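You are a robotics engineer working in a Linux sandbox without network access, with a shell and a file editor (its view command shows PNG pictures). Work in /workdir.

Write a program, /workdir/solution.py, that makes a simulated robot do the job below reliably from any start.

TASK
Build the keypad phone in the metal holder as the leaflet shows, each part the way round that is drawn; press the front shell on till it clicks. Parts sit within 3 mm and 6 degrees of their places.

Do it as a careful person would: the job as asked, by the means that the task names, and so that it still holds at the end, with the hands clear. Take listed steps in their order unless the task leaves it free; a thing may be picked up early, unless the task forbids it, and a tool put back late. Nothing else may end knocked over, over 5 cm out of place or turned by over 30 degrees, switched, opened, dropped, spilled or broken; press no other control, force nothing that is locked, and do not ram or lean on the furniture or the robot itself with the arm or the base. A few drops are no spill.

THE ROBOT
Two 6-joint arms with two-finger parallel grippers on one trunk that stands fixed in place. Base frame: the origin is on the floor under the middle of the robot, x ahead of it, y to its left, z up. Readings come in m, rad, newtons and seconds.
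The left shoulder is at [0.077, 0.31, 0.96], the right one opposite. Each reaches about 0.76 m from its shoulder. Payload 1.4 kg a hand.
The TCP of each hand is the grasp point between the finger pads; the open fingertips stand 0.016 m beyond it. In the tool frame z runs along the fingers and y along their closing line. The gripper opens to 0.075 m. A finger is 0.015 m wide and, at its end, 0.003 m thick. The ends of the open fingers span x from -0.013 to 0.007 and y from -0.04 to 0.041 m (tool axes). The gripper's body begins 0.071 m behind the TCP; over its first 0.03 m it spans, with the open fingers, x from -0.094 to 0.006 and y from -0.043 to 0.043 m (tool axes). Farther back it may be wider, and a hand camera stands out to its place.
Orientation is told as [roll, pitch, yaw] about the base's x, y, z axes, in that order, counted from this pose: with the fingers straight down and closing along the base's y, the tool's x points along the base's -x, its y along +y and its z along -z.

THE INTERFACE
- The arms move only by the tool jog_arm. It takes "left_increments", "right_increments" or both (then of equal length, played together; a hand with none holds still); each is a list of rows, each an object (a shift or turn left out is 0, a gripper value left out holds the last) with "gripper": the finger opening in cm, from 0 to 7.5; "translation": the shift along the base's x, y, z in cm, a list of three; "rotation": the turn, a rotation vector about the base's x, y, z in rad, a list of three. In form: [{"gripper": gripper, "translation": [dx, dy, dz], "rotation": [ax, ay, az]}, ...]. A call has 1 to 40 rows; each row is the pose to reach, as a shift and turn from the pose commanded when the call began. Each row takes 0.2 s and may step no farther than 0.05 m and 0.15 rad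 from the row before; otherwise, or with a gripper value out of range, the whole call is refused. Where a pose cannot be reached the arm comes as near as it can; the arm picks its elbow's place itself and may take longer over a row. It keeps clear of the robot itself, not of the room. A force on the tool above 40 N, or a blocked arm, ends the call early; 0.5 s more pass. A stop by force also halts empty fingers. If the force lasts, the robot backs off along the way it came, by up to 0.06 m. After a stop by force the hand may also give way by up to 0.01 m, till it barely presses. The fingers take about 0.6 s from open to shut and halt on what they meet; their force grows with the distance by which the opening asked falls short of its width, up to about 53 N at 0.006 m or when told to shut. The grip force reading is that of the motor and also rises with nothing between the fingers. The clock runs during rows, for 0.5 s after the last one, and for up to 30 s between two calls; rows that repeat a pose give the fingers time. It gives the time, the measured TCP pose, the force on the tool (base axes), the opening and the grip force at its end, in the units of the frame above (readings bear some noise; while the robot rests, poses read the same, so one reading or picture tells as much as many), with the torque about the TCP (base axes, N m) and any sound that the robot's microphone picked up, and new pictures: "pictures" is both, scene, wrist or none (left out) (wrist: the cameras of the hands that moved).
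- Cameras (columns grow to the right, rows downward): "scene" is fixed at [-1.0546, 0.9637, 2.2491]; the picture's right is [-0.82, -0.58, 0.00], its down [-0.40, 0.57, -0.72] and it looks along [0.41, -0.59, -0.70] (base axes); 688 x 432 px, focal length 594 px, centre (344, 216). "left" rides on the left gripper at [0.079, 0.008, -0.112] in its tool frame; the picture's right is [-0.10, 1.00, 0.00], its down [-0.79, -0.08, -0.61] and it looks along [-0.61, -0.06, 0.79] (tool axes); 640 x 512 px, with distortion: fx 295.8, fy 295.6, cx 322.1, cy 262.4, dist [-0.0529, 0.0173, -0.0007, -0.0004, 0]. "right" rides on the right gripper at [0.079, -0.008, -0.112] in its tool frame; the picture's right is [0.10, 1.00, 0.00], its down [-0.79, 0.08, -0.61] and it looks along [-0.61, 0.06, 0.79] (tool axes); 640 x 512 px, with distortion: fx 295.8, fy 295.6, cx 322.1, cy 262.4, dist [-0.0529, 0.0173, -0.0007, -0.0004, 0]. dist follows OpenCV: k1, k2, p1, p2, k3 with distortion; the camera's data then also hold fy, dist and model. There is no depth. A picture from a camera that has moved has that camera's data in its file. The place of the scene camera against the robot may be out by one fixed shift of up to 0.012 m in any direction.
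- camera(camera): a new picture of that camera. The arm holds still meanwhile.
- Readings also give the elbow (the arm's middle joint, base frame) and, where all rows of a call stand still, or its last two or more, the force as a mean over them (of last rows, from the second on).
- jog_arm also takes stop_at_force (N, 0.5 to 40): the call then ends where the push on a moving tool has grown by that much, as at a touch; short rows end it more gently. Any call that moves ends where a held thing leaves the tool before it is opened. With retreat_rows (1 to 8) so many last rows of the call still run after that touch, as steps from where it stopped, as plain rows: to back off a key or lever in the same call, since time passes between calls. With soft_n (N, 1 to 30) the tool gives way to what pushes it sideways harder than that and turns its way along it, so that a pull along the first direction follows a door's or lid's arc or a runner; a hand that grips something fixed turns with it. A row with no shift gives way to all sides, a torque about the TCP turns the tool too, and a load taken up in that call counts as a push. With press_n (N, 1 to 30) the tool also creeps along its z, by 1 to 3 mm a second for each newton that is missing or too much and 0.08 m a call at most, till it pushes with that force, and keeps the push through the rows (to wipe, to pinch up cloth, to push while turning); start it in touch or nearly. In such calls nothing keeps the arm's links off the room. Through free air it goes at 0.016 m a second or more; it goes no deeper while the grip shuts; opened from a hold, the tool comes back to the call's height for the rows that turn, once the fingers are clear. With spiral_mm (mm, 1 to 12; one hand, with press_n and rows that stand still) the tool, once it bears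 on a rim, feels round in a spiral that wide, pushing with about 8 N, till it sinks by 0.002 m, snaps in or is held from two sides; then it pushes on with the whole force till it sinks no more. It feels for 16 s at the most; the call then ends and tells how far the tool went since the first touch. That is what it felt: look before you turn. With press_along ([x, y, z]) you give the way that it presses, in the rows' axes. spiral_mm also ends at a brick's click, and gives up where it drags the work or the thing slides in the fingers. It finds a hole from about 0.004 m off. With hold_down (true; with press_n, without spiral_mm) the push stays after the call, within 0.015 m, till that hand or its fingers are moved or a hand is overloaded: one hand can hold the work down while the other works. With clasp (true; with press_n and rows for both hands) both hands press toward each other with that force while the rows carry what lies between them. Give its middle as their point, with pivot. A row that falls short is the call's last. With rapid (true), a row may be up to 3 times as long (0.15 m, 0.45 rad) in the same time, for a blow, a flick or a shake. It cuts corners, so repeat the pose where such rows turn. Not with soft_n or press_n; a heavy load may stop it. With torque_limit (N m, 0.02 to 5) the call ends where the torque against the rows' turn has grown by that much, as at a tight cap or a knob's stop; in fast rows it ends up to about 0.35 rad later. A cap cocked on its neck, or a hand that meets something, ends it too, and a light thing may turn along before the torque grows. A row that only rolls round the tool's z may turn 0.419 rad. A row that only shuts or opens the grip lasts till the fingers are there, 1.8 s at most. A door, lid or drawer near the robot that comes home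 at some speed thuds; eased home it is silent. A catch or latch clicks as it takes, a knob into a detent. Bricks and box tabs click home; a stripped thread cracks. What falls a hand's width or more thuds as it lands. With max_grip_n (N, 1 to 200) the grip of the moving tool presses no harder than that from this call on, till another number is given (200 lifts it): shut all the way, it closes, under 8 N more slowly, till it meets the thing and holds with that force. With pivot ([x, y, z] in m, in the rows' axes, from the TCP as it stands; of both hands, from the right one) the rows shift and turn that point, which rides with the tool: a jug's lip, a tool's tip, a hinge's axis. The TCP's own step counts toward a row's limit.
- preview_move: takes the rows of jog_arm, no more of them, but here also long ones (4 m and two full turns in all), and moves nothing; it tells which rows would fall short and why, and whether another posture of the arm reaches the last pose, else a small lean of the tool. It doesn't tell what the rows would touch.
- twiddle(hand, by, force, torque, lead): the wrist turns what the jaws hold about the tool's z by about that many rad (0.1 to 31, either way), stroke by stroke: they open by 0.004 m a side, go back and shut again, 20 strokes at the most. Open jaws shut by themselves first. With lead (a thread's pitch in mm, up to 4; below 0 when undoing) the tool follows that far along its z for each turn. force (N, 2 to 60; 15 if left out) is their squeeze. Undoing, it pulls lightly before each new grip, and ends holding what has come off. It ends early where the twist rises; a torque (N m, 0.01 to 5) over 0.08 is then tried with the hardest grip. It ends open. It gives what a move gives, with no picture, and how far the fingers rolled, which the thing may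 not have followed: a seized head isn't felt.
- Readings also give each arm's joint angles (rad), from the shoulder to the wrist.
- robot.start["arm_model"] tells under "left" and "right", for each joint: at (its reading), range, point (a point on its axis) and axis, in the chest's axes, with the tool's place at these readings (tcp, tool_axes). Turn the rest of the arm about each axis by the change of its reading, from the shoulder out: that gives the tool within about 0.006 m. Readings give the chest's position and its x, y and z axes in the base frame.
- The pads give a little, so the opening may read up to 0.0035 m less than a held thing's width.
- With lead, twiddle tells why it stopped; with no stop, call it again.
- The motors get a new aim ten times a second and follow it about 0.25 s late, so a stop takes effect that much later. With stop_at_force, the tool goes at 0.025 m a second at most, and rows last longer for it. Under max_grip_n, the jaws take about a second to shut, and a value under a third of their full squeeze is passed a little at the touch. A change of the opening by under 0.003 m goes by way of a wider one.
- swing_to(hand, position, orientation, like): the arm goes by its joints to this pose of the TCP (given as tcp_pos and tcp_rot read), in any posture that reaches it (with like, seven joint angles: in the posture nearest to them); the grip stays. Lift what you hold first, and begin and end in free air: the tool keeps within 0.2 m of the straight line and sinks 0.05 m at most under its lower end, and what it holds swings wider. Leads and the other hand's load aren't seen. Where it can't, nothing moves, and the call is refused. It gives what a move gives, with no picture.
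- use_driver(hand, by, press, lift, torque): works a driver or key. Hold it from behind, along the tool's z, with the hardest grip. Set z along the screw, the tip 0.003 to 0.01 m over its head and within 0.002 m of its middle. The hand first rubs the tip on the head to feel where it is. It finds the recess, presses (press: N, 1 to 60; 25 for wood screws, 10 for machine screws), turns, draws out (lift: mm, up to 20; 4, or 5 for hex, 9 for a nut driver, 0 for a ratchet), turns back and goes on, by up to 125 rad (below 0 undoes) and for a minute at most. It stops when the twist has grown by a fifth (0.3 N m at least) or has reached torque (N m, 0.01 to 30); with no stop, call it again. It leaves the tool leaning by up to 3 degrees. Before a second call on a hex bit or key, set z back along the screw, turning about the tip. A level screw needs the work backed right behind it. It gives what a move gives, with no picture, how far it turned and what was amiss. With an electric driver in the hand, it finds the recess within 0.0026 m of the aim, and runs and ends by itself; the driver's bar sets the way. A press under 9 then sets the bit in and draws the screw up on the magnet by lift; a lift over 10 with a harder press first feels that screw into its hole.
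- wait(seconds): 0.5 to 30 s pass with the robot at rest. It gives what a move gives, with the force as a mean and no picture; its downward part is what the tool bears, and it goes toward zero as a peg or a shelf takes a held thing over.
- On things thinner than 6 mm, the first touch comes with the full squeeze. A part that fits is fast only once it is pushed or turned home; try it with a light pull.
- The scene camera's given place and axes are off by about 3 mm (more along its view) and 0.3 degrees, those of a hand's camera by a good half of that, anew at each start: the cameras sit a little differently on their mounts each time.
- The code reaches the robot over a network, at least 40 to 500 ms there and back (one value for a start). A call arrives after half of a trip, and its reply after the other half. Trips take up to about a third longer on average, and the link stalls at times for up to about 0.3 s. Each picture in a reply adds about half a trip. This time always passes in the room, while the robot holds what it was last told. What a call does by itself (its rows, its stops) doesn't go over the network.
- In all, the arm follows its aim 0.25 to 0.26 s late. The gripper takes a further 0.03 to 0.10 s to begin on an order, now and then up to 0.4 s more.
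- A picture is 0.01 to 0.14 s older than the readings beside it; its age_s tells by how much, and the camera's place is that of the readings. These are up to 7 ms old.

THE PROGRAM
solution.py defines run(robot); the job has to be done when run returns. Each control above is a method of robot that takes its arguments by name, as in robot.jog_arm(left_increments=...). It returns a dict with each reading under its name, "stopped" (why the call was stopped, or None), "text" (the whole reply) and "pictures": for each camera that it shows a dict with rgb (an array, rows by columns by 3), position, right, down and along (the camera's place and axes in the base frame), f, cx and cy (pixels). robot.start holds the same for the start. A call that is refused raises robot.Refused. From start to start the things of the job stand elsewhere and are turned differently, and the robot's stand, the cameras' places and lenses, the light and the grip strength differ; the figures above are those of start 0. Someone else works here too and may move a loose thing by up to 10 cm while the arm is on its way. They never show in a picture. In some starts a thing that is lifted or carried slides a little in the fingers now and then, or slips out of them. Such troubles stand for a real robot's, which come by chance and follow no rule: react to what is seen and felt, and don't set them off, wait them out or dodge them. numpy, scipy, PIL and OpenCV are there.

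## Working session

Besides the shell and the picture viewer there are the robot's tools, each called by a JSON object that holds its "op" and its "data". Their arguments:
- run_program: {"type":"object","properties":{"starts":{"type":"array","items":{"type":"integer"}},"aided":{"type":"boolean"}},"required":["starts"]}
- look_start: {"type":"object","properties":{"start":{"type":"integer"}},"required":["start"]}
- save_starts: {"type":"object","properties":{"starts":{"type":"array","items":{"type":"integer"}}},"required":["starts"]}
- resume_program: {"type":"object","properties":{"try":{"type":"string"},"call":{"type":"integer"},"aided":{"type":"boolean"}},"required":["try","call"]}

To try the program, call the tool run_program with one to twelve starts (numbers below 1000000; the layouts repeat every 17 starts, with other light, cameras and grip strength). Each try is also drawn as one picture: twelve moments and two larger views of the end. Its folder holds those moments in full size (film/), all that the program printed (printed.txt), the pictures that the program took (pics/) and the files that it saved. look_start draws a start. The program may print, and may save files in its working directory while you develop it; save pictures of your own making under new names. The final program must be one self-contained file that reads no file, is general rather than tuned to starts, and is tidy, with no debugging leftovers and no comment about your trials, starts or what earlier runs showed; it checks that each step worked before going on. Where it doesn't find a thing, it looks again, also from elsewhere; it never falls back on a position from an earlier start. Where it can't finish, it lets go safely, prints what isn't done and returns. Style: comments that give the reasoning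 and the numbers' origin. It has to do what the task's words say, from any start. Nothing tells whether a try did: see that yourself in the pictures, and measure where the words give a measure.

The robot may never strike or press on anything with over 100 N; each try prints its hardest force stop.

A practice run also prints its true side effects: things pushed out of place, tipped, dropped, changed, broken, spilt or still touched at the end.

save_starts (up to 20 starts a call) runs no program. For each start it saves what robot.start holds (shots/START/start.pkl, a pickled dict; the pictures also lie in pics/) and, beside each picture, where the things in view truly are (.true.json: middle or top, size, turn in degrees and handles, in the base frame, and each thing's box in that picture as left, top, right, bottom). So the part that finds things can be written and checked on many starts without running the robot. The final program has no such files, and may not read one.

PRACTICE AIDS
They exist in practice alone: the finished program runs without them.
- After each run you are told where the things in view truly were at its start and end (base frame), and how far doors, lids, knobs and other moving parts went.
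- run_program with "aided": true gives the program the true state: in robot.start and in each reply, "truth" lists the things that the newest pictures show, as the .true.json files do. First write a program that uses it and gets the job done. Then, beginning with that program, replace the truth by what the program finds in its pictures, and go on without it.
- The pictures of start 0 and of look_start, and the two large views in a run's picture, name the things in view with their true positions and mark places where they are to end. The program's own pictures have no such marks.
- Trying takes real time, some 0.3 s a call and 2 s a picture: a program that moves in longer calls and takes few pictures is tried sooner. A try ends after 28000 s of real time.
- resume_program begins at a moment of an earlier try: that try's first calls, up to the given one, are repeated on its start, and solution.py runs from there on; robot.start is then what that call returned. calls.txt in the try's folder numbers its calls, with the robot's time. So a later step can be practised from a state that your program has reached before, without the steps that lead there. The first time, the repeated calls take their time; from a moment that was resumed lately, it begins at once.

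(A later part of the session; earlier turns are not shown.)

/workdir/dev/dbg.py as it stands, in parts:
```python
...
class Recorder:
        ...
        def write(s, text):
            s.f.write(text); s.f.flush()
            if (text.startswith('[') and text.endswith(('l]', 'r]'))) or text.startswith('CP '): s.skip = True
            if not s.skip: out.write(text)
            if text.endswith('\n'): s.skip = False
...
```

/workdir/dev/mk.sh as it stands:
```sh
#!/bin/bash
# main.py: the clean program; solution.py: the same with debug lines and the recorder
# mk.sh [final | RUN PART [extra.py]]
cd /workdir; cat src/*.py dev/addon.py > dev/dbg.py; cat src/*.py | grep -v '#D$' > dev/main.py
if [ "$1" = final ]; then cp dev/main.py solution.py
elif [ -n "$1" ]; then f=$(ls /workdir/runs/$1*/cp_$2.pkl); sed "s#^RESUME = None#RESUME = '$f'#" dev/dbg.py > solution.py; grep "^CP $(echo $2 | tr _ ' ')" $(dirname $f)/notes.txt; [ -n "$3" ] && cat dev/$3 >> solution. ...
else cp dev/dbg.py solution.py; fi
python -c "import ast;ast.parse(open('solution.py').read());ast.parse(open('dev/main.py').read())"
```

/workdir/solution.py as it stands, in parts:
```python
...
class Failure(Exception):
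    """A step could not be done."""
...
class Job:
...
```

View /tmp/a1.png

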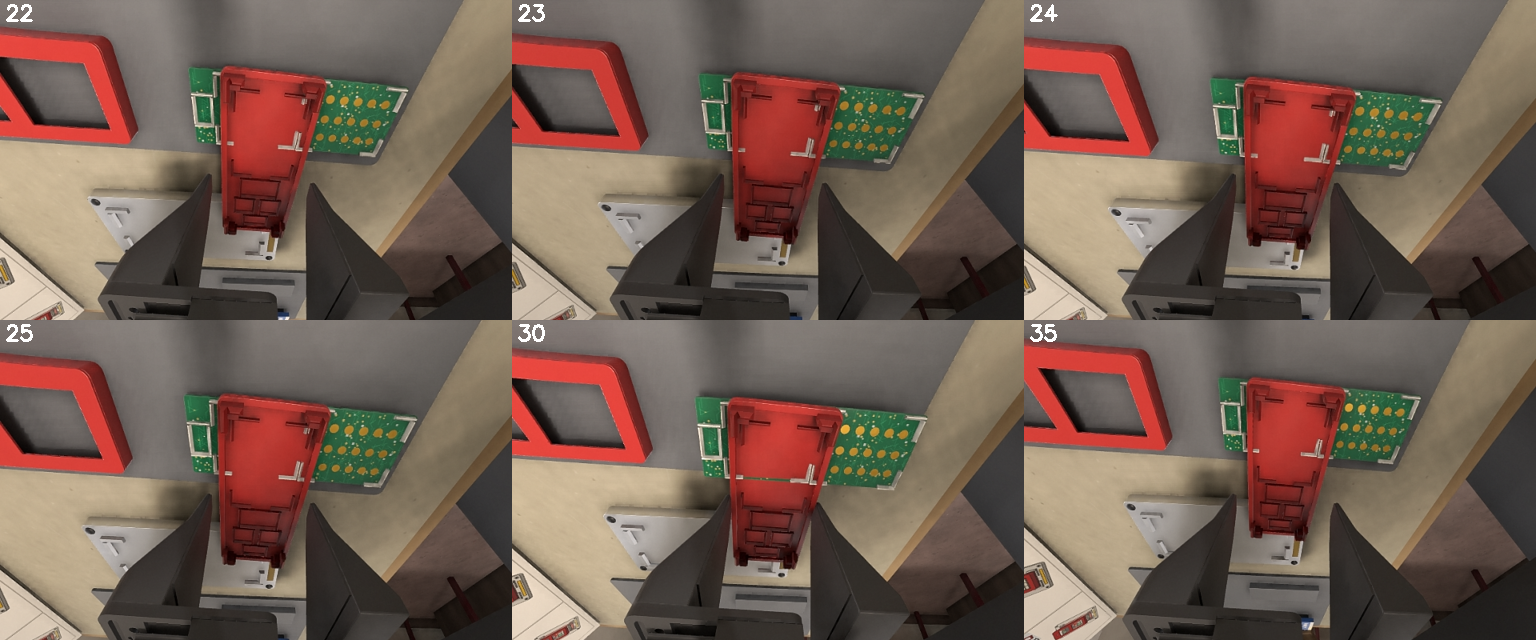

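```bash
cd /workdir; for f in x_e1 x_e2 x_e3 x_e4; do echo "=== $f"; cat dev/$f.py; done; for r in runs/03[1-6]_start20; do echo "=== $r"; cut -c1-230 $r/printed.txt | grep -v '^  \|^$' | head -24; done
```

```text
=== x_e1
def _run(robot):
    job, w, L, R, rear, board = setup(robot)
    print(board.known, rear.known)
    job.find(board, np.array([290, -87, 752.]))
    print(rel(job))
    arm = R
    local = tips_at(0, 22, 0.9, 0, 10, roll=-3.5)
    local = tips_at(0, 22, 0.6, 90 - 90, 10)
    local = flat(0, 22, 0.4) @ motion([0, 0, 0, -3.5 * DEGREE, 0, 0]) @ tips_at(0, 0, 0, 180, 10)
    print('clear', job.is_clear(arm, w.pose(board) @ local))
    settle(job, arm, board, local, 75)
    print(rel(job))
    for force in (15, 30, 200):
        arm.grip(0, max_grip_n=force)
        for k in range(3):
            arm.follow([arm.command] * (3 if k == 0 else 25), 0, look=True, wobble=0); relook(job, arm, rear, board)
            print(robot.n, force, arm.reply['time'], ft(arm), rel(job))
=== x_e2
def _run(robot):
    job, w, L, R, rear, board = setup(robot)
    job.find(board, w.pose(rear)[:3, 3])
    print(rel(job))
    under = inv(w.pose(rear)) @ w.pose(board)
    side = np.sign(under[0, 3])
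    arm, local = shell_grip(job, rear, board, ALONG, TIP, LEAN)
    settle(job, arm, rear, local, 61)
    print(rel(job))
    arm.grip(0, max_grip_n=200)
    w.hand_over(rear, arm); w.centre(rear, local)
    arm.follow([arm.command] * 2, look=True, wobble=0); relook(job, arm, board); print('gripped', ft(arm), rel(job))
    edge = inv(arm.tool()[0]) @ w.pose(rear) @ flat(side * 26)
    along = w.pose(board)[:3, 1]
    start, r0 = arm.command, arm.reading
    def pose(roll, shift, h):
        p = raised(start @ edge @ motion([0, 0, 0, 0, side * roll * DEGREE, 0]) @ inv(edge), h); p[:3, 3] += along * shift; return p
    for a, b in itertools.pairwise(STAGES):
        before = inv(arm.tool()[0]) @ w.pose(board)
        try: arm.follow([pose(*s) for s in np.linspace(a, b, 6)[1:]], look=True)
        except Stopped as e: print(e); break
        w.kalman.reset(board.estimate, arm.tool()[0] @ before, spread(2, 2, 4, 2)); w.kalman.loosen(rear.estimate, spread(.5, .5, 1, .5))
        w.look(arm)
        e = twist(inv(r0 @ edge) @ arm.reading @ edge)
        print(robot.n, b, ft(arm), 'edge', e[:3].round(1), (e[3:] / DEGREE).round(1), rel(job))
ALONG, TIP, LEAN = -53, 5, 10
STAGES = [(0, 0, 0), (0, 0, 18), (22, 22, 24), (22, 22, 10), (24, 22, 0), (26, 22, -10), (28, 22, -20), (30, 22, -28), (32, 22, -34), (22, 22, 25)]
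=== x_e3
def _run(robot):
    job, w, L, R, rear, board = setup(robot)
    job.find(board, w.pose(rear)[:3, 3])
    print(rel(job))
    over = inv(w.pose(board)) @ w.pose(rear)
    end = max((np.array([-14, s * 43, 1.2]) for s in (-1, 1)), key=lambda p: abs(mapped(over, p)[0]))
    side = np.sign(mapped(over, end)[0])
    A, B = (R, L) if side < 0 else (L, R)
    local = tips_at(0, GRIP_Y, -3, 90, LEAN)
    print('A clear', job.is_clear(A, w.pose(board) @ local))
    settle(job, A, board, local, 50)
    A.grip(0, max_grip_n=200)
    w.hand_over(board, A); w.centre(board, local)
    A.follow([A.command] * 2, look=True, wobble=0); relook(job, A, rear); print('gripped', ft(A), rel(job))
    job.make_way = lambda arm: None
    point = mapped(w.pose(rear), end); print('point on board', mapped(over, end))
    for roll in (25, 30, 35, 40):
        goal = tips_at(*point, 0, LEAN, roll * side)
        ok = B.chain.slack(B.chain.inverse(goal)) > 0.1 and B.is_clear(goal)
        print('B clear', roll, ok)
        if ok: break
    else: return
    hold = inv(w.pose(rear)) @ goal
    for h in (40, 12, 6): job.go(B, raised(w.pose(rear) @ hold, h), 0)
    B.sink(PRESS + 6); print('pressed', ft(B))
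    A.follow([A.command] * 2, look=True, wobble=0); relook(job, A, rear); print(ft(A), rel(job))
    pivot = inv(A.tool()[0]) @ w.pose(board) @ flat(side * 20.35)
    start, r0 = A.command, A.reading
    def pose(roll, h): return raised(start @ pivot @ motion([0, 0, 0, 0, -side * roll * DEGREE, 0]) @ inv(pivot), h)
    for a, b in itertools.pairwise(STAGES):
        before = inv(A.tool()[0]) @ w.pose(rear)
        try: A.follow([pose(*s) for s in np.linspace(a, b, 6)[1:]], look=True)
        except Stopped as e: print(e); break
        e = twist(inv(r0 @ pivot) @ A.reading @ pivot)
        w.kalman.reset(rear.estimate, A.tool()[0] @ before, spread(1, 3, 4, 1)); w.kalman.loosen(board.estimate, spread(.5, .5, 3, .5))
        w.look(A)
        print(robot.n, b, ft(A), 'B', A.reply[B.side + '_ft_force'], 'edge', e[:3].round(1), (e[3:] / DEGREE).round(1), rel(job))
GRIP_Y, LEAN, PRESS = -25, 10, 45
STAGES = [(0, 0), (0, 12), (4, 22), (8, 30), (12, 36), (16, 42), (20, 46), (24, 50), (28, 52), (32, 54), (16, 40), (0, 12), (0, 0)]
=== x_e4
def tilted(point, yaw, toward, angle):
    axis = np.cross([0, 0, 1], toward)
    pose = motion(np.r_[0, 0, 0, axis * angle * DEGREE]) @ hand_pose(0, 0, 0, yaw * DEGREE, 0)
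    return flat(*(point - mapped(pose, np.array([0.5, 0, 17.3])))) @ pose
def _run(robot):
    job, w, L, R, rear, board = setup(robot)
    job.find(board, w.pose(rear)[:3, 3])
    print(rel(job))
    under = inv(w.pose(rear)) @ w.pose(board)
    side = np.sign(under[0, 3])
    A, local = shell_grip(job, rear, board, ALONG, TIP, LEAN)
    B = L if A is R else R
    settle(job, A, rear, local, 61)
    A.grip(0, max_grip_n=200)
    w.hand_over(rear, A); w.centre(rear, local)
    A.follow([A.command] * 2, look=True, wobble=0); relook(job, A, board); print('gripped', ft(A), rel(job))
    job.make_way = lambda arm: None
    point = mapped(w.pose(board), np.array(POINT))
    toward = point - A.tool()[0][:3, 3]; toward[2] = 0; toward /= norm(toward)
    found = None
    for angle in (45,):
        for swing in (0, 45, -45):
            t = flat(yaw=swing * DEGREE)[:3, :3] @ toward
            for yaw in (math.atan2(t[1], t[0]) / DEGREE + d for d in (90, -90, 180, 135, -135)):
                goal = tilted(point, yaw, t, angle)
                if found is None and B.chain.slack(B.chain.inverse(goal)) > 0.1 and B.chain.slack(B.chain.inverse(raised(goal, 55))) > 0.1 and B.is_clear(goal):
                    found = goal; print('B', B.side, angle, swing, round(yaw), robot.n)
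    if found is None: print('none', robot.n); return
    hold = inv(w.pose(board)) @ found
    for h in (40, 12, 6): job.go(B, raised(w.pose(board) @ hold, h), 0)
    B.sink(PRESS + 6); print('pressed', ft(B))
    pivot = inv(A.tool()[0]) @ w.pose(rear) @ flat(0, ALONG, 0)
    start, r0 = A.command, A.reading
    def pose(roll, h): return raised(start @ pivot @ motion([0, 0, 0, 0, -side * roll * DEGREE, 0]) @ inv(pivot), h)
    for a, b in itertools.pairwise(STAGES):
        try: A.follow([pose(*s) for s in np.linspace(a, b, 6)[1:]], look=True)
        except Stopped as e: print(e); break
        e = twist(inv(r0 @ pivot) @ A.reading @ pivot)
        print(robot.n, b, ft(A), 'B', A.reply[B.side + '_ft_force'], 'edge', e[:3].round(1), (e[3:] / DEGREE).round(1))
ALONG, TIP, LEAN, PRESS, POINT = -53, 5, 10, 40, (8, -38, 1.25)
STAGES = [(0, 0), (0, 12), (2, 20), (4, 28), (6, 36), (8, 44), (10, 50), (0, 20)]
=== runs/031_start20
resumed 75.0 75.0 [-0.1 -0.1 -0.2]
True True
shell in board [-39.08  15.33   0.58] yaw 88.6 normal [-1.   -0.03] fits [None, None]
clear True
settled right 2 [0.19 0.51 0.39]
shell in board [-38.74  15.15   0.79] yaw 88.8 normal [-1.03  0.2 ] fits [0.74, 0.82]
31 15 105.9 r F [0.1, 0.0, -0.4] T [0.0, -0.02, 0.01] w 66.7 g 14.6 shell in board [-38.6   15.26   1.32] yaw 88.7 normal [-1.25 -1.27] fits [0.74, 0.99]
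32 15 111.9 r F [0.8, -0.1, -0.3] T [0.02, 0.01, 0.03] w 66.7 g 14.8 shell in board [-38.35  15.35   1.54] yaw 88.6 normal [-1.3  -1.31] fits [0.73, 0.97]
33 15 117.8 r F [-0.3, 0.3, -0.4] T [-0.03, 0.01, 0.03] w 66.7 g 14.7 shell in board [-38.23  15.41   1.67] yaw 88.6 normal [-1.27 -1.31] fits [0.73, 0.99]
36 30 121.0 r F [-0.4, -0.7, -0.2] T [0.0, 0.01, 0.01] w 66.7 g 26.9 shell in board [-38.2   15.47   1.72] yaw 88.6 normal [-1.31 -1.44] fits [0.73, 0.97]
37 30 126.9 r F [1.0, -0.1, 0.2] T [0.0, -0.05, -0.01] w 66.7 g 27.0 shell in board [-38.23  15.52   1.67] yaw 88.5 normal [-1.23 -1.4 ] fits [0.73, 0.96]
38 30 132.8 r F [0.3, 0.4, -0.2] T [-0.02, 0.0, -0.01] w 66.7 g 27.4 shell in board [-38.3   15.5    1.64] yaw 88.5 normal [-1.25 -1.32] fits [0.75, 0.95]
41 200 136.0 r F [1.3, 0.1, -0.3] T [-0.03, -0.01, 0.01] w 66.4 g 57.0 shell in board [-38.12  15.71   1.66] yaw 88.3 normal [-1.28 -1.28] fits [0.75, 0.98]
42 200 141.9 r F [0.5, 0.0, 0.0] T [-0.01, 0.03, 0.01] w 66.2 g 57.6 shell in board [-37.98  15.84   1.74] yaw 88.2 normal [-1.35 -1.5 ] fits [0.74, 0.98]
43 200 147.8 r F [-0.9, -1.0, -0.1] T [0.0, -0.01, 0.01] w 66.2 g 56.7 shell in board [-37.94  15.94   1.84] yaw 88.1 normal [-1.25 -1.42] fits [0.74, 0.99]
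real seconds 135
=== runs/032_start20
resumed 75.0 75.0 [-0.1 -0.1 -0.2]
shell in board [-39.08  15.33   0.58] yaw 88.6 normal [-1.   -0.03] fits [None, None]
settled right 0 [ 0.57 -0.98  0.32]
shell in board [-38.9   15.05   0.57] yaw 88.7 normal [-0.76  0.33] fits [0.68, 0.86]
gripped r F [1.4, 1.3, 1.3] T [-0.06, 0.14, 0.02] w 46.7 g 57.0 shell in board [-39.84  14.54  -2.51] yaw 88.8 normal [-5.28 -0.15] fits [0.8, 0.85]
32 (0, 0, 18) r F [1.6, 1.9, -1.4] T [0.0, -0.04, -0.01] w 46.7 g 57.1 edge [-1.4 -2.  11.4] [-0.2  0.3 -0.1] shell in board [-39.27  14.03  -2.25] yaw 88.8 normal [-5.66 -0.2 ] fits [0.82, None]
33 (22, 22, 24) r F [1.5, 0.7, 0.0] T [0.0, 0.08, 0.04] w 46.7 g 57.3 edge [20.1 -0.5 17.9] [  0.1 -21.2   0.3] shell in board [-38.14  13.19  -1.61] yaw 88.8 normal [-5.84 -0.07] fits [0.85, None]
34 (22, 22, 10) r F [-1.3, -0.8, 7.8] T [-0.01, 0.58, 0.11] w 46.7 g 56.6 edge [19.9  1.7 16. ] [  0.5 -21.5   0.3] shell in board [-38.3   14.72  -0.59] yaw 88.9 normal [-6.88 -0.63] fits [0.87, 0.9]
35 (24, 22, 0) r F [-2.4, -1.4, 15.0] T [-0.05, 1.1, 0.1] w 46.7 g 57.0 edge [21.6  1.9 13.6] [  0.3 -23.7   0.5] shell in board [-37.97  14.83  -0.68] yaw 88.7 normal [-7.24 -1.13] fits [0.8, 0.94]
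36 (26, 22, -10) r F [-6.4, -3.1, 26.7] T [-0.12, 1.93, 0.17] w 46.7 g 56.8 edge [22.5  1.6 13.1] [ -0.2 -26.    0.6] shell in board [-37.77  14.79  -0.82] yaw 88.7 normal [-7.64 -0.52] fits [0.81, 0.94]
37 (28, 22, -20) r F [-5.9, -2.9, 23.9] T [-0.2, 1.44, 0.12] w 46.7 g 57.1 edge [55.1 12.  21.4] [  0.9 -36.3  -0.8] shell in board [-37.61  14.75  -0.44] yaw 88.9 normal [-7.83 -0.28] fits [0.83, 0.91]
38 (30, 22, -28) r F [-4.1, -4.0, 24.7] T [-0.12, 1.33, 0.15] w 46.7 g 57.8 edge [72.2 27.1 28. ] [  4.3 -41.8  -2.1] shell in board [-36.37  15.26  -0.41] yaw 88.3 normal [-8.04  0.47] fits [0.74, 0.88]
39 (32, 22, -34) r F [-5.3, -3.7, 26.5] T [-0.14, 1.38, 0.17] w 46.7 g 56.9 edge [75.  31.6 31.2] [  5.3 -45.5  -2.9] shell in board [-36.19  15.23  -0.25] yaw 88.3 normal [-7.8   0.61] fits [0.72, 0.93]
40 (22, 22, 25) r F [-2.8, -2.4, -1.0] T [0.01, -0.08, -0.06] w 46.7 g 56.8 edge [16.9  0.6 16.4] [ -0.5 -21.3   0.8] shell in board [-37.11  14.75  -0.36] yaw 88.7 normal [-7.81 -0.21] fits [0.75, 0.87]
real seconds 71
=== runs/033_start20
resumed 75.0 75.0 [-0.1 -0.1 -0.2]
shell in board [-39.08  15.33   0.58] yaw 88.6 normal [-1.   -0.03] fits [None, None]
A clear True
settled right 1 [-1.14 -0.57 -0.53]
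gripped r F [-1.6, -3.1, 4.3] T [0.31, -0.17, 0.0] w 39.7 g 56.6 shell in board [-38.03  20.39   1.12] yaw 91.0 normal [-4.69  0.9 ] fits [0.62, 0.43]
B clear 10 False
B clear 20 False
B clear 30 True
pressed l F [-1.6, 3.8, 9.0] T [0.05, 0.1, -0.02] w 0.0 g 43.6
r F [-1.0, -2.2, 2.8] T [0.37, -0.02, -0.05] w 39.7 g 57.2 shell in board [-37.78  19.27   4.22] yaw 88.4 normal [-4.95 -1.1 ] fits [0.6, 0.47]
39 (0, 12) r F [1.5, 0.5, -4.3] T [-0.13, 0.12, 0.01] w 39.7 g 56.0 B [-1.4, 2.5, 7.0] edge [ 1.8 -0.9  1.8] [-0.2 -0.3 -0.4] shell in board [-37.87  20.11   2.17] yaw 88.5 normal [-5.5  -0.32] fits [0.64, 0.55]
40 (2, 20) r F [0.7, 1.7, -5.3] T [-0.31, 0.09, -0.12] w 39.7 g 56.7 B [-1.9, 1.4, 6.0] edge [ 8.8 -2.2  4.7] [-0.5 -0.6 -0.9] shell in board [-41.51  21.31   0.82] yaw 89.3 normal [-4.81 -0.57] fits [0.6, 0.68]
41 (5, 26) r F [2.8, 3.0, -6.5] T [-0.44, 0.15, -0.09] w 39.7 g 56.8 B [-1.8, 0.8, 7.0] edge [14.2 -4.9  7.4] [-0.8  0.9 -1.2] shell in board [-41.38  27.45  -4.45] yaw 88.6 normal [-5.66 -2.65] fits [0.65, 0.75]
42 (8, 32) r F [4.5, 4.4, -8.4] T [-0.6, 0.22, -0.26] w 39.7 g 56.8 B [-2.9, 1.4, 7.1] edge [14.8 -3.8 14.3] [-0.4  3.6 -1.4] shell in board [-41.46  26.69 -12.25] yaw 88.8 normal [-8.24 -2.3 ] fits [None, None]
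43 (12, 38) r F [3.0, 2.2, -5.7] T [-0.55, 0.05, -0.09] w 39.7 g 56.2 B [-1.6, 1.1, 6.7] edge [16.2 -2.7 18.1] [-0.3  7.  -1.4] shell in board [-41.76  25.69 -18.44] yaw 88.9 normal [-11.63  -2.12] fits [None, None]
44 (16, 42) r F [3.9, 2.7, -7.7] T [-0.7, 0.07, -0.07] w 39.7 g 56.4 B [-2.1, 1.6, 6.7] edge [19.9 -1.5 20.8] [ 0.1  9.9 -1. ] shell in board [-43.82  24.29 -23.01] yaw 88.4 normal [-14.43  -1.75] fits [None, None]
45 (0, 12) r F [-2.2, -5.2, 3.6] T [0.34, -0.2, 0.03] w 39.7 g 56.4 B [-1.4, -0.6, 4.4] edge [12.  -4.4 12.2] [-0.6 -1.9 -0. ] shell in board [-39.89  26.32  -8.8 ] yaw 87.5 normal [-3.04 -2.45] fits [None, None]
46 (0, 0) r F [-1.6, -5.9, 8.5] T [0.6, -0.14, -0.04] w 39.7 g 56.3 B [-1.3, -0.8, 4.4] edge [12.3 -5.1  6.8] [-0.8 -2.  -0. ] shell in board [-40.53  27.88  -0.78] yaw 87.2 normal [-0.22 -4.86] fits [None, 0.66]
real seconds 89
=== runs/034_start20
resumed 75.0 75.0 [-0.1 -0.1 -0.2]
shell in board [-39.08  15.33   0.58] yaw 88.6 normal [-1.   -0.03] fits [None, None]
settled right 4 [-0.81 -0.59  0.2 ]
gripped r F [0.7, -0.2, 2.6] T [-0.03, 0.16, 0.03] w 46.7 g 57.2 shell in board [-39.57  14.67  -1.78] yaw 88.7 normal [-5.58 -0.52] fits [0.8, 0.94]
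B left 45 -45 261 76
Traceback (most recent call last):
ValueError: The truth value of an array with more than one element is ambiguous. Use a.any() or a.all()
real seconds 57
=== runs/035_start20
resumed 75.0 75.0 [-0.1 -0.1 -0.2]
shell in board [-39.08  15.33   0.58] yaw 88.6 normal [-1.   -0.03] fits [None, None]
settled right 4 [ 0.21 -0.28 -0.1 ]
gripped r F [0.6, 0.0, 2.2] T [0.01, 0.12, 0.05] w 46.7 g 57.1 shell in board [-38.98  14.95  -2.17] yaw 88.5 normal [-6.05 -0.11] fits [0.81, 0.85]
B left 45 -45 259 44
pressed l F [-1.0, 0.7, 6.7] T [0.06, -0.01, -0.01] w 0.0 g 44.2
49 (0, 12) r F [0.4, -0.5, -5.6] T [0.03, -0.24, 0.04] w 46.7 g 57.1 B [-0.6, 0.6, 8.3] edge [ 4.  -0.4  1.2] [-0.2 -0.6  0.2]
50 (2, 20) r F [1.7, -0.4, -9.1] T [0.02, -0.42, 0.08] w 46.7 g 57.0 B [-0.8, 1.3, 7.5] edge [ 5.3 -3.3  4.6] [-1.2  0.5  1.1]
51 (4, 28) r F [-3.8, -2.8, -9.3] T [-0.03, -0.61, 0.09] w 46.7 g 56.8 B [-0.1, 2.2, 7.8] edge [ 8.7 -7.7  9. ] [-2.1  2.1  1. ]
52 (6, 36) r F [-2.6, -4.2, -11.3] T [0.01, -0.61, 0.1] w 46.7 g 57.2 B [-1.7, 2.1, 8.4] edge [11.  -8.7 13.9] [-2.3  3.2  1.3]
53 (8, 44) r F [4.4, -0.6, -13.4] T [-0.13, -0.73, 0.1] w 46.7 g 56.4 B [-1.4, 2.9, 10.3] edge [ 13.8 -11.1  19.8] [-2.6  4.8  1.1]
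54 (10, 50) r F [-1.3, -4.0, -12.4] T [-0.06, -0.78, 0.16] w 46.7 g 56.6 B [-1.6, 2.5, 9.6] edge [ 16.2 -12.8  23.9] [-3.1  6.5  1.7]
55 (0, 20) r F [4.5, 2.2, -6.5] T [-0.03, -0.27, 0.03] w 46.7 g 57.5 B [-0.4, -0.1, 7.0] edge [ 6.8 -0.1  9.7] [-0.1 -0.9  0.3]
real seconds 111
=== runs/036_start20
resumed 75.0 75.0 [-0.1 -0.1 -0.2]
shell in board [-39.08  15.33   0.58] yaw 88.6 normal [-1.   -0.03] fits [None, None]
A clear True
settled right 0 [ 1.09  0.26 -0.2 ]
gripped r F [0.1, -0.5, 0.9] T [0.16, -0.08, 0.03] w 39.7 g 56.5 shell in board [-33.67  17.27  -0.79] yaw 88.0 normal [-2.88  0.54] fits [None, 0.46]
point on board [-82.41   2.34   1.02]
B clear 25 False
B clear 30 False
B clear 35 True
pressed l F [-7.2, 19.1, 25.4] T [0.03, -0.02, -0.1] w 0.0 g 39.6
r F [0.5, -4.0, 3.8] T [0.98, -0.18, -0.07] w 39.7 g 56.6 shell in board [-41.93  20.78   2.98] yaw 88.2 normal [-5.41 -2.53] fits [0.59, 0.54]
38 (0, 12) r F [3.0, -1.9, -2.3] T [0.41, 0.02, -0.03] w 39.7 g 56.8 B [-5.4, 12.9, 19.8] edge [5.6 0.3 2.6] [ 0.3 -1.2 -0.2] shell in board [-38.13  22.22  -0.01] yaw 89.1 normal [-5.38 -1.05] fits [0.69, 0.72]
39 (4, 22) r F [3.3, 0.8, -9.1] T [-0.53, 0.19, -0.16] w 39.7 g 56.6 B [-3.5, 3.8, 13.1] edge [18.3 -3.7  2.2] [-0.1 -1.  -1.3] shell in board [-38.49  21.62   0.19] yaw 89.6 normal [-4.64 -0.28] fits [0.67, 0.76]
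40 (8, 30) r F [3.6, 1.8, -7.6] T [-0.65, 0.09, -0.17] w 39.7 g 56.8 B [-4.0, 3.2, 11.4] edge [22.1 -5.5  7.1] [-0.4  1.6 -1.2] shell in board [-38.42  17.68  -5.25] yaw 88.8 normal [-7.81  8.63] fits [0.59, None]
stopped in row 5 (right hand): the held thing left the tool; the commanded pose is now the measured one
real seconds 85
```

```bash
cd /workdir/dev; cat > t_myaw.py <<'E'
import pickle,glob,sys,numpy as np,math
def load(f):
    with open(f,'rb') as h:
        while True:
            try: yield pickle.load(h)
            except EOFError: return
for d in sorted(sum((glob.glob(f'/workdir/runs/{r}*') for r in sys.argv[1:]),[])):
    try: rows=list(load(d+'/col.pkl'))
    except FileNotFoundError: continue
    out=[];prev=None
    y=lambda P: math.degrees(math.atan2(P[1,0],P[0,0]))
    for r in rows:
        T=r['things']
        if 'motor' in T and 'left mat' in T:
            P,held,inst,sh=T['motor']
            rel=(y(P)-y(T['left mat'][0])+180)%360-180
            s=f"{'H' if held else 'I' if inst else ''}{rel:.0f}"
            if s!=prev: out.append(f"{r['n']}:{s}")
            prev=s
            if inst: break
    print(d.split('/')[-1],' '.join(out)[-330:])
E
python t_myaw.py 054 049 045
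```

```text
045_start205 9:155 180:0 181:-0 190:H0 191:H-0 192:H0 196:H-0 200:-0 206:I-0
045_start211 7:112 31:111 40:112 46:111 48:112 50:111 128:0 129:-0 134:H0 135:H-4 136:H-5 138:H-4 144:-4 150:I-4
045_start212 5:154 189:0 193:-0 196:H-0 202:-0 207:0 219:H-0 221:H0 224:H-0 225:H0 230:0 237:I0
045_start213 5:113 11:114 205:0 206:-0 218:H-0 219:H-2 223:H-1 224:H-2 229:-2 235:I-2
045_start214 7:116 108:0 109:-0 114:H-1 115:H0 116:H-0 121:H0 122:H-0 125:-0 131:I-0
045_start215 5:114 7:113 15:114 121:-0 122:0 127:H0 128:H-2 137:-2 144:I-2
045_start217 7:117 14:116 108:-0 114:H-0 115:H0 116:H-0 123:-0 129:I-0
045_start218 5:141 7:140
049_start204 6:144 11:143 150:-0 158:H-0 159:H1 164:1 169:0 176:H0 177:H-89 185:-89 192:I-89
049_start206 7:159 111:-0 126:H-0 127:H5 133:H4 136:4 142:I5
049_start207 8:155
049_start208 10:118 133:0 141:H0 142:H3 143:H2 145:H3 147:H2 152:2 158:I2
049_start220 6:140 19:139 22:140
049_start235 5:141 7:140
054_start221 6:118 11:117 39:118 44:117 165:-0 172:H-0 173:H1
054_start222 9:155 172:0 176:-0 185:H-0 186:H0 195:0 201:I0
054_start224 6:158 8:155
054_start230 5:152 152:-0 159:H-0 160:H-2 171:-2 177:I-2
054_start237 6:140
054_start320 5:154 7:153 48:154 117:-0 124:H0 125:H-2 137:-2 143:I-2
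```

```bash
cd /workdir; cat src/f_plan.py; sed -n 95,175p src/c_vision.py
```

```text
# --------------------------------------------------------------------------
# Choosing how to move a part.
# --------------------------------------------------------------------------

LEANS = np.arange(0, 41, 5) * DEGREE     # beyond 40 degrees the camera comes too low
PAD = np.array([(x, 0, FINGERTIP[2] - back) for back in np.arange(0, 12, 0.5)
                for x in np.arange(7, -6 - 0.7 * back, -0.5)])
GAPS = (1.6, 2.5, 4.5)                   # the gripper takes no step under 3 mm
BENCH = np.array([[0, 0, 1, -TABLE]])
REGRIP = 4               # cost of laying a part down on the way; a plain move costs about 1


def hand_pose(x, y, z, yaw=0.0, lean=0.0):
    """Fingers down, and leaning so that they point away from the camera's side."""
    return flat(x, y, z, yaw) @ motion([0, 0, 0, 0, -lean, 0]) @ FINGERS_DOWN


class Grip:
    """A way to hold a part: where the tool is in the part's axes."""

    def __init__(self, quarter, lean, width, top, tip, along):
        self.width, self.lean, self.tip = width, lean, tip
        self.family = quarter, along
        pose = hand_pose(0, 0, 0, 0, lean)
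        pose = raised(pose, tip - mapped(pose, PAD)[:, 2].min())
        pad = mapped(pose, PAD)
        # The stretch of the pads that touches the part lies around the point along it.
        self.pose = flat(yaw=quarter * math.pi / 2) @ flat(along - pad[pad[:, 2] < top, 0].mean()) @ pose
        self.is_narrow = width < 10      # then the fingers hide too much of the part to seat it
        # A steep lean gives the camera a grazing view, with glare. Leaning back is
        # only for parts so near that the robot's own beam would hide them.
        self.cost = 0.06 * abs(lean / DEGREE - 10) + 0.05 * max(0, lean / DEGREE - 20) ** 2
        self.cost += 0.6 * (lean < 0) + 4 * self.is_narrow


class Part(Thing):
    def __init__(self, name, shape, parent, seat, entry, holds, **lying):
        super().__init__(name, shape, **lying)
        self.parent = parent
        self.seats = [flat(*seat, math.tau * k / shape.turns) for k in range(shape.turns)]
        self.entry = entry           # how high over its seat it must be to pass the guides
        self.home = None             # (mat, pose on it) where it is laid out
        self.rests = []              # (thing, pose on it) where it can wait for a new grip
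        self.pad = None              # (part, point on it): a flat top in the phone to set a small part on
        self.checks = 0              # how often it was looked at in its seat
        self.installed = False
        self.grips = []
        # A hold is the fingertips' height over the underside, then for holds off
        # the middle: how far off, and the width and height of what is gripped.
        for rank, (tip, *other) in enumerate(holds):
            for quarter, lean in itertools.product(range(4), [-5 * DEGREE, *LEANS]):
                along, width, top = other or (0, shape.size[1 - quarter % 2], shape.size[2])
                if width < 60 and (quarter % 2 or not other):
                    self.grips.append(Grip(quarter, lean, width, top, tip, along))
                    self.grips[-1].cost += rank


class Move:
    """Taking a part with a grip to a pose on another thing."""

    def __init__(self, arm, grip, gaps, base, place, seating, cost):
        self.arm, self.grip = arm, grip
        self.gaps = gaps             # between fingers and part, before taking it and after leaving it
        self.base, self.place, self.seating, self.cost = base, place, seating, cost

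    def onto(self, base, point):
        """The move that ends, turned the same way, at a point on another part of the phone."""
        return Move(self.arm, self.grip, (GAPS[1], GAPS[1]), base, flat(*point, yaw_of(self.place)), False, self.cost)


class Planner:
    """Finds moves for one part among the things as they lie now."""

    def __init__(self, world, part):
        self.world, self.part = world, part
        self.memo = {}

    def room(self, pose, grip, gap, solids):
        """How far the fingers, opened by the gap, stay from everything beside them."""
        points = np.concatenate([(FINGER_POINTS + [0, grip.width / 2 + out, 0]) * [1, side, 1]
                                 for side in (-1, 1) for out in (0, gap)])
        points = mapped(pose @ grip.pose, points)
        room = 9.0
        for solid in solids:
            distances = points @ solid[:, :3].T + solid[:, 3]
            # Heights are known better, and a soft arm may brush a top: 0.3 mm do there.
            distances[:, solid[:, 2] > 0.9] *= 5
            room = min(room, distances.max(1).min())
        return room

    def strain(self, arm, tool):
        """The cost of working at a pose, or None if the arm cannot both get there and rise from there."""
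        tool = arm.rough_reading(tool)
        low = arm.chain.inverse(raised(tool, 10))
        high = arm.chain.inverse(raised(tool, 55)) if arm.chain.slack(low) > 0.09 else None
        if arm.chain.slack(high) < 0.09 or high[2] < 0.45:
            return None
        # Near a joint's end the arm is hard to steer; with the elbow under 0.8 rad it wanders by 3 mm.
        # Under 0.75 rad, the reach that is left may not do to level a part that is 3 degrees askew.
        return 0.1 / arm.chain.slack(low) + 12 * max(0, 0.95 - low[2]) + 40 * max(0, 0.75 - low[2])

    def blindness(self, arm, pose, grip):
        """The share of the part's corners that the beam would hide from the hand."""
        eye = (pose @ grip.pose @ arm.mount.value)[:3, 3]
        return hidden(BEAM, eye, mapped(pose, self.part.shape.corners), 2).mean()

    def options(self, pose):
        """The cost and the fingers' gap for each arm and grip that can hold the part at a pose."""
        if pose.tobytes() in self.memo:
            return self.memo[pose.tobytes()]
        solids = [BENCH]
        for thing in self.world.neighbours(pose, 110, self.part):
            solids += [solid @ inv(self.world.pose(thing)) for solid in thing.shape.solids]
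        options = self.memo[pose.tobytes()] = {}
        for grip in self.part.grips:
            strains = {arm: cost for arm in self.world.arms if (cost := self.strain(arm, pose @ grip.pose))}
            if strains:
                room, gap = max((min(self.room(pose, grip, gap, solids), gap + 1), gap) for gap in GAPS)
                if room > 0.7:
                    squeeze = 3 * max(0, 2.2 - room) + 0.3 * (max(GAPS) - gap)
                    for arm, strain in strains.items():
                        options[arm, grip] = strain + squeeze + 4 * self.blindness(arm, pose, grip), gap
        return options

    def moves(self, start, base, places, seating):
        """All moves from a pose to one of these places on a base, the best first."""
        moves = []
        for place in places:
            end = self.world.pose(base) @ place
            taking, leaving = self.options(start), self.options(end)
            turn = abs(yaw_of(inv(start) @ end))
            for arm, grip in filter(leaving.__contains__, taking):
                costs, gaps = zip(taking[arm, grip], leaving[arm, grip])
                if not (seating and grip.is_narrow):
                    moves.append(Move(arm, grip, gaps, base, place, seating, grip.cost + sum(costs) + 0.3 * turn))
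        return sorted(moves, key=lambda move: move.cost)

    def plan(self, start, ask):
        """The next move: into the seat if one grip does it well, or else onto a rest; or None.

        ask(arm, pose) tells whether the hand keeps clear of the robot's body there.
        """
        part, answers = self.part, {}

        def is_clear(arm, grip, pose):
            known = answers.setdefault((arm, grip.family, pose.tobytes()), {})
            if grip.lean not in known:
                # More lean only brings the hand nearer to the trunk.
                known[grip.lean] = (all(clear for lean, clear in known.items() if lean < grip.lean)
                                    and ask(arm, pose @ grip.pose))
            return known[grip.lean]

        def first_clear(moves, start):
            for move in moves:
                stops = [move, move.onto(*part.pad)] if part.pad and move.seating else [move]
                ends = [start] + [self.world.pose(stop.base) @ stop.place for stop in stops]
                if all(self.strain(move.arm, end @ move.grip.pose) and is_clear(move.arm, move.grip, end)
                       for end in ends):
                    return move
            return None

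        best = first_clear(self.moves(start, part.parent, part.seats, True), start)
        limit = best.cost if best else math.inf
        detours = []
        for base, place in part.rests if limit > REGRIP + 2 else ():
            if base.known:
                rest = self.world.pose(base) @ place
                first = self.moves(start, base, [place], False)
                second = first and self.moves(rest, part.parent, part.seats, True)
                if second:
                    detours.append((first[0].cost + second[0].cost + REGRIP, first, second, rest))
        for least, first, second, rest in sorted(detours, key=lambda detour: detour[0]):
            if least < limit:
                first, second = first_clear(first, start), first_clear(second, rest)
                if first and second and first.cost + second.cost + REGRIP < limit:
                    best, limit = first, first.cost + second.cost + REGRIP
        return best


        difference = window[:, 1:3].mean(1) - window[:, 8:10].mean(1)
        level = (window * difference[:, None]).sum(2)
        slope = level[:, :-2] - level[:, 2:]
        peak = slope[:, 2:7].argmax(1) + 2
        a, b, c = (slope[rows, peak + k] for k in (-1, 0, 1))
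        fraction = np.clip(0.5 * (a - c) / np.minimum(a - 2 * b + c, -1e-6), -1, 1)
        targets = pixels + normals * (offsets[best] + 0.5 * (peak - 4 + fraction))[:, None]
        good = (strength > 0.07) & (b >= a) & (b >= c)      # grain gives about 0.02
        return which[good], targets[good], np.minimum(1, strength[good] / 0.25)

    def slope(self, blur):
        if blur not in self.slopes:
            smooth = cv2.GaussianBlur(self.log, (0, 0), blur)
            self.slopes[blur] = [cv2.Sobel(smooth, cv2.CV_32F, *order) * blur / 8
                                 for order in ((1, 0), (0, 1))]
        return self.slopes[blur]

    def scan(self, shape, pose, which, doubt, lenient):
        """Tries a grid of poses within three sigmas; gives the best few and the grid's step."""
        which = which[::max(1, len(which) // 70)]
        pixels, normals, rate = self.edges(shape, pose, which)
        root = np.linalg.cholesky(doubt)
        effect = (normals[:, None] @ rate)[:, 0] @ root / math.sqrt(len(which))
        _, sizes, axes = np.linalg.svd(effect, full_matrices=False)
        step = 1.0
        while np.prod(2 * np.floor(3 * sizes / step) + 1) > 6000:
            step *= 1.15
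        steps = [np.arange(-n, n + 1) for n in np.floor(3 * sizes / step)]
        grid = np.stack(np.meshgrid(*steps), -1).reshape(-1, len(sizes))
        sigmas = grid * step / np.maximum(sizes, 1e-9)
        near = norm(sigmas, axis=1) < 4
        grid, sigmas = grid[near], sigmas[near]
        twists = sigmas @ axes @ root.T
        moved = pixels[:, None] + (rate @ twists.T).transpose(0, 2, 1)
        slopes = self.slope(1 if step < 2.2 else 2 if step < 4.5 else 4)
        change = -sum(sample(slopes[k], moved) * normals[:, k, None, None] for k in (0, 1))
        score = np.tanh(contrast(change, shape, which, lenient) / 0.05).mean(0) - 0.004 * (sigmas ** 2).sum(1)
        poses = []
        while len(poses) < 3 and score.max() > -1:
            best = score.argmax()
            poses.append(pose @ motion(twists[best]))
            score[norm(grid - grid[best], axis=1) < 2.5] = -2
        return poses, step

    def refine(self, shape, pose, expected, doubt, visible, reach, lenient):
        """Robust least squares on the edges, held by the expected pose."""
        stiffness = inv(doubt)
        for reach in [r for r in (9, 6, 4, 3) if r <= reach] + [2, 1.5]:
            shown = visible(pose)
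            if len(shown) < 8:
                return None
            which, targets, strength = self.match(shape, pose, shown, reach, lenient)
            if len(which) < 6:
                return None
            for last in (False, False, True):
                pixels, normals, rate = self.edges(shape, pose, which)
                errors = ((targets - pixels) * normals).sum(1)
                # Blur and shading make a group of edges look too wide or too
                # narrow as a whole, by some 0.25 px: one more unknown each.
                rows = np.c_[(normals[:, None] @ rate)[:, 0],
                             shape.group[which][:, None] == np.arange(len(shape.groups))]
                trust = strength / (1 + (errors / max(0.45, reach / 3.5)) ** 2) ** 1.5 / 0.4 ** 2
                matrix, vector = rows.T @ (rows * trust[:, None]), rows.T @ (trust * errors)
                coupling = matrix[:6, 6:] @ inv(matrix[6:, 6:] + np.eye(len(shape.groups)) / 0.25 ** 2)
                weights = matrix[:6, :6] - coupling @ matrix[6:, :6]
                pull = vector[:6] - coupling @ vector[6:]
                away = twist(inv(expected) @ pose)
                if not last:
                    pose = pose @ motion(np.linalg.solve(weights + stiffness, pull - stiffness @ away))
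        found = which[np.abs(errors) < 0.75]
        return Fit(pose, shape, shown, found, weights, pull, away @ stiffness @ away)

    def fit(self, shape, expected, doubt, visible, scope=None, lenient=False):
        """The best fit near the expected pose, or None. Scope narrows the first scan."""
        shown = visible(expected)
        if len(shown) < 8:
            return None
        starts, step = self.scan(shape, expected, shown, doubt if scope is None else scope, lenient)
        best = None
        for start in starts:
            fit = self.refine(shape, start, expected, doubt, visible, 1.5 * step + 1.5, lenient)
```

```bash
cd /workdir; sed -n 1,6p runs/062_start144/calls.txt | cut -c1-400; echo ...; grep -n "max_grip" runs/062_start144/calls.txt | cut -c1-200; wc runs/062_start144/calls.txt; cat dev/x_first.py dev/x_upto.py dev/x_only.py dev/x_stop.py
```

```text
1 5.2 s jog_arm
2 5.3 s preview_move
3 11.6 s jog_arm
4 21.1 s preview_move
5 24.7 s jog_arm
6 29.9 s preview_move
...
 417 1668 8681 runs/062_start144/calls.txt

_install = Job.install
def install(self, part):
    if part is not self.rear: raise Failure('stop')
    _install(self, part)
Job.install = install

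_cp = checkpoint
def checkpoint(job, name):
    _cp(job, name)
    if name == UPTO: raise Failure('stop')

_install = Job.install
def install(self, part):
    if part is not self.rear: raise Failure('stop')
    _install(self, part)
Job.install = install

_cc = Job.carry
def _carry(self, part, move, height):
    r = _cc(self, part, move, height)
    Job.withdraw = lambda s: None
    raise Failure('stop')
Job.carry = _carry
LIMIT = 0
```

```bash
cd /workdir; python - <<'E'
import json,glob
f=sorted(glob.glob('shots/*/pics/*left.true.json'))[0]
d=json.load(open(f)); print(type(d), list(d)[:5] if isinstance(d,dict) else '')
L=d if isinstance(d,list) else [v for v in d.values() if isinstance(v,list)][0]
for t in L:
    if 'motor' in str(t): print(t)
E
cat > dev/x_motor.py <<'E'

_dump = Recorder.dump
def dump(s, name, k, r):
    _dump(s, name, k, r)
    for t in r.get('truth') or ():
        if 'motor' in str(t.get('name')):
            with open('motor.txt', 'a') as f: f.write(f'{s.n} {r.get("time")} {r.get("left_grip_width")} { {a: b for a, b in t.items() if a not in ("name", "box", "size")} }\n')
Recorder.dump = dump
_install = Job.install
def install(self, part):
    if part.name in ('torch', 'loudspeaker'): return
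    if part.name == 'rear camera': raise Failure('stop')
    _install(self, part)
Job.install = install
E
bash dev/mk.sh; cat dev/x_motor.py >> solution.py
```

```text
<class 'dict'> ['time_s', 'things']
{'name': 'vibration motor', 'centre': [0.576, 0.187, 0.755], 'size': [0.012, 0.012, 0.007], 'yaw': -91.0, 'tilt': 0, 'foot_top_z': [0.752, 0.759]}
```

```bash
cd /workdir; sed -i "s/    for t in r.get('truth') or ():/    T = r.get('truth') or ()\n    for t in (T['things'] if isinstance(T, dict) else T):/" dev/x_motor.py; bash dev/mk.sh; cat dev/x_motor.py >> solution.py; tail -14 solution.py
```

```text
_dump = Recorder.dump
def dump(s, name, k, r):
    _dump(s, name, k, r)
    T = r.get('truth') or ()
    for t in (T['things'] if isinstance(T, dict) else T):
        if 'motor' in str(t.get('name')):
            with open('motor.txt', 'a') as f: f.write(f'{s.n} {r.get("time")} {r.get("left_grip_width")} { {a: b for a, b in t.items() if a not in ("name", "box", "size")} }\n')
Recorder.dump = dump
_install = Job.install
def install(self, part):
    if part.name in ('torch', 'loudspeaker'): return
    if part.name == 'rear camera': raise Failure('stop')
    _install(self, part)
Job.install = install
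```

{"op": "run_program", "data": {"starts": [144,136], "aided": true}}

```text
start 144: the program ran to its end; ended at 540 s after 184 calls; force stops 0; side effects: none; picture: runs/063_start144/film.png
truly, at the start (base frame, m): rear shell middle [0.439, -0.028, 0.757], turned 82.0 degrees; small battery middle [0.365, 0.14, 0.755], turned 90.0 degrees; loudspeaker middle [0.445, 0.14, 0.755], turned 0.0 degrees; rear camera middle [0.5, 0.14, 0.755], turned -90.0 degrees; vibration motor middle [0.555, 0.14, 0.755], turned -90.0 degrees; torch module middle [0.515, 0.055, 0.755], turned 0.0 degrees; main board middle [0.408, -0.218, 0.754], turned -93.0 degrees; display module middle [0.383, -0.311, 0.754], turned 87.0 degrees; earpiece middle [0.458, -0.315, 0.754], turned -93.0 degrees; keypad middle [0.538, -0.32, 0.756], turned -93.0 degrees; front shell middle [0.563, -0.229, 0.75], turned -93.0 degrees; parts rest middle [0.485, -0.272, 0.746], turned -93.0 degrees; mended phone middle [0.405, -0.41, 0.748], turned -86.0 degrees; parts rest middle [0.455, 0.095, 0.746], turned -90.0 degrees; boxed charger middle [0.545, -0.41, 0.749], turned -95.0 degrees; brown mailer left inner wall middle [0.405, -0.531, 0.741], turned to -0.0 degrees (shut 90.0, open 0.0)
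truly, at the end (base frame, m): rear shell middle [0.455, -0.07, 0.756], turned -90.0 degrees; small battery middle [0.431, -0.07, 0.755], turned -90.0 degrees; vibration motor middle [0.486, -0.079, 0.755], turned -89.0 degrees; torch module middle [0.515, 0.055, 0.755], turned 0.0 degrees; main board middle [0.408, -0.218, 0.754], turned -93.0 degrees; display module middle [0.383, -0.311, 0.754], turned 87.0 degrees; earpiece middle [0.458, -0.315, 0.754], turned -93.0 degrees; keypad middle [0.538, -0.32, 0.756], turned -93.0 degrees; front shell middle [0.563, -0.229, 0.75], turned -93.0 degrees; mended phone middle [0.405, -0.41, 0.748], turned -86.0 degrees; brown mailer left inner wall middle [0.405, -0.531, 0.741], turned to -0.0 degrees (shut 90.0, open 0.0); brown mailer left front ear middle [0.326, -0.605, 0.741], turned to -0.0 degrees (shut 90.0, open 0.0); brown mailer left wall top middle [0.405, -0.563, 0.741], turned to -0.0 degrees (shut 90.0, open 0.0); brown mailer left outer wall middle [0.405, -0.595, 0.741], turned to -0.0 degrees (shut 90.0, open 0.0); parts rest middle [0.485, -0.272, 0.746], turned -93.0 degrees; boxed charger middle [0.545, -0.41, 0.749], turned -95.0 degrees
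truly, parts that move: brown mailer left inner wall turns from 90 (shut) to 0 (open) degrees: -0 at the start, -0 to -0 on the way, -0 at the end; brown mailer left front ear turns from 90 (shut) to 0 (open) degrees: -0 at the start, -0 to -0 on the way, -0 at the end; brown mailer left wall top turns from 90 (shut) to 0 (open) degrees: -0 at the start, -0 to -0 on the way, -0 at the end; brown mailer left outer wall turns from 90 (shut) to 0 (open) degrees: -0 at the start, -0 to -0 on the way, -0 at the end
Trying again: the fingers do not get down around the battery.
Giving up: stop. Not done: fitting the torch, fitting the loudspeaker, fitting the rear camera, fitting the main board, fitting the earpiece, fitting the display, fitting the keypad, fitting the front shell, pressing the front shell on.
real seconds 698

start 136: the program ran to its end; ended at 406 s after 126 calls; force stops 0; side effects: none; picture: runs/063_start136/film.png
truly, at the start (base frame, m): rear shell middle [0.523, 0.0, 0.758], turned 158.0 degrees; small battery middle [0.386, 0.19, 0.755], turned 89.0 degrees; loudspeaker middle [0.466, 0.189, 0.755], turned -1.0 degrees; rear camera middle [0.521, 0.188, 0.755], turned -91.0 degrees; vibration motor middle [0.576, 0.187, 0.755], turned -91.0 degrees; torch module middle [0.535, 0.102, 0.755], turned -1.0 degrees; main board middle [0.483, -0.125, 0.754], turned -92.0 degrees; display module middle [0.459, -0.219, 0.754], turned 88.0 degrees; earpiece middle [0.534, -0.222, 0.754], turned -92.0 degrees; keypad middle [0.614, -0.225, 0.756], turned -92.0 degrees; front shell middle [0.638, -0.134, 0.75], turned -92.0 degrees; parts rest middle [0.476, 0.143, 0.746], turned -91.0 degrees; brown mailer left front ear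 middle [0.376, -0.555, 0.741], turned to -0.0 degrees (shut 90.0, open 0.0); brown mailer left inner wall middle [0.455, -0.481, 0.741], turned to -0.0 degrees (shut 90.0, open 0.0); brown mailer left wall top middle [0.455, -0.513, 0.741], turned to -0.0 degrees (shut 90.0, open 0.0); mended phone middle [0.455, -0.36, 0.748], turned -86.0 degrees
truly, at the end (base frame, m): rear shell middle [0.505, -0.02, 0.756], turned -90.0 degrees; small battery middle [0.482, -0.021, 0.755], turned -90.0 degrees; rear camera middle [0.521, 0.188, 0.755], turned -91.0 degrees; vibration motor middle [0.537, -0.03, 0.755], turned -91.0 degrees; torch module middle [0.535, 0.102, 0.755], turned -1.0 degrees; main board middle [0.483, -0.125, 0.754], turned -92.0 degrees; display module middle [0.459, -0.219, 0.754], turned 88.0 degrees; earpiece middle [0.534, -0.222, 0.754], turned -92.0 degrees; keypad middle [0.614, -0.225, 0.756], turned -92.0 degrees; front shell middle [0.638, -0.134, 0.75], turned -92.0 degrees; brown mailer left front ear middle [0.376, -0.555, 0.741], turned to -0.0 degrees (shut 90.0, open 0.0); mended phone middle [0.455, -0.36, 0.748], turned -86.0 degrees; brown mailer left inner wall middle [0.455, -0.481, 0.741], turned to -0.0 degrees (shut 90.0, open 0.0); brown mailer left outer wall middle [0.455, -0.545, 0.741], turned to -0.0 degrees (shut 90.0, open 0.0); brown mailer front wall middle [0.375, -0.665, 0.741], turned to 0.0 degrees (shut 90.0, open 0.0); brown mailer left back ear middle [0.534, -0.555, 0.741], turned to 0.0 degrees (shut 90.0, open 0.0)
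truly, parts that move: brown mailer left front ear turns from 90 (shut) to 0 (open) degrees: -0 at the start, -0 to -0 on the way, -0 at the end; brown mailer left inner wall turns from 90 (shut) to 0 (open) degrees: -0 at the start, -0 to -0 on the way, -0 at the end; brown mailer left wall top turns from 90 (shut) to 0 (open) degrees: -0 at the start, -0 to -0 on the way, -0 at the end; brown mailer left outer wall turns from 90 (shut) to 0 (open) degrees: -0 at the start, -0 to -0 on the way, -0 at the end; brown mailer left back ear turns from 90 (shut) to 0 (open) degrees: 0 at the start, 0 to 0 on the way, 0 at the end; brown mailer front wall turns from 90 (shut) to 0 (open) degrees: 0 at the start, 0 to 0 on the way, 0 at the end; brown mailer back wall turns from 90 (shut) to 0 (open) degrees: -0 at the start, -0 to -0 on the way, -0 at the end
Giving up: stop. Not done: fitting the torch, fitting the loudspeaker, fitting the rear camera, fitting the main board, fitting the earpiece, fitting the display, fitting the keypad, fitting the front shell, pressing the front shell on.
real seconds 496
```

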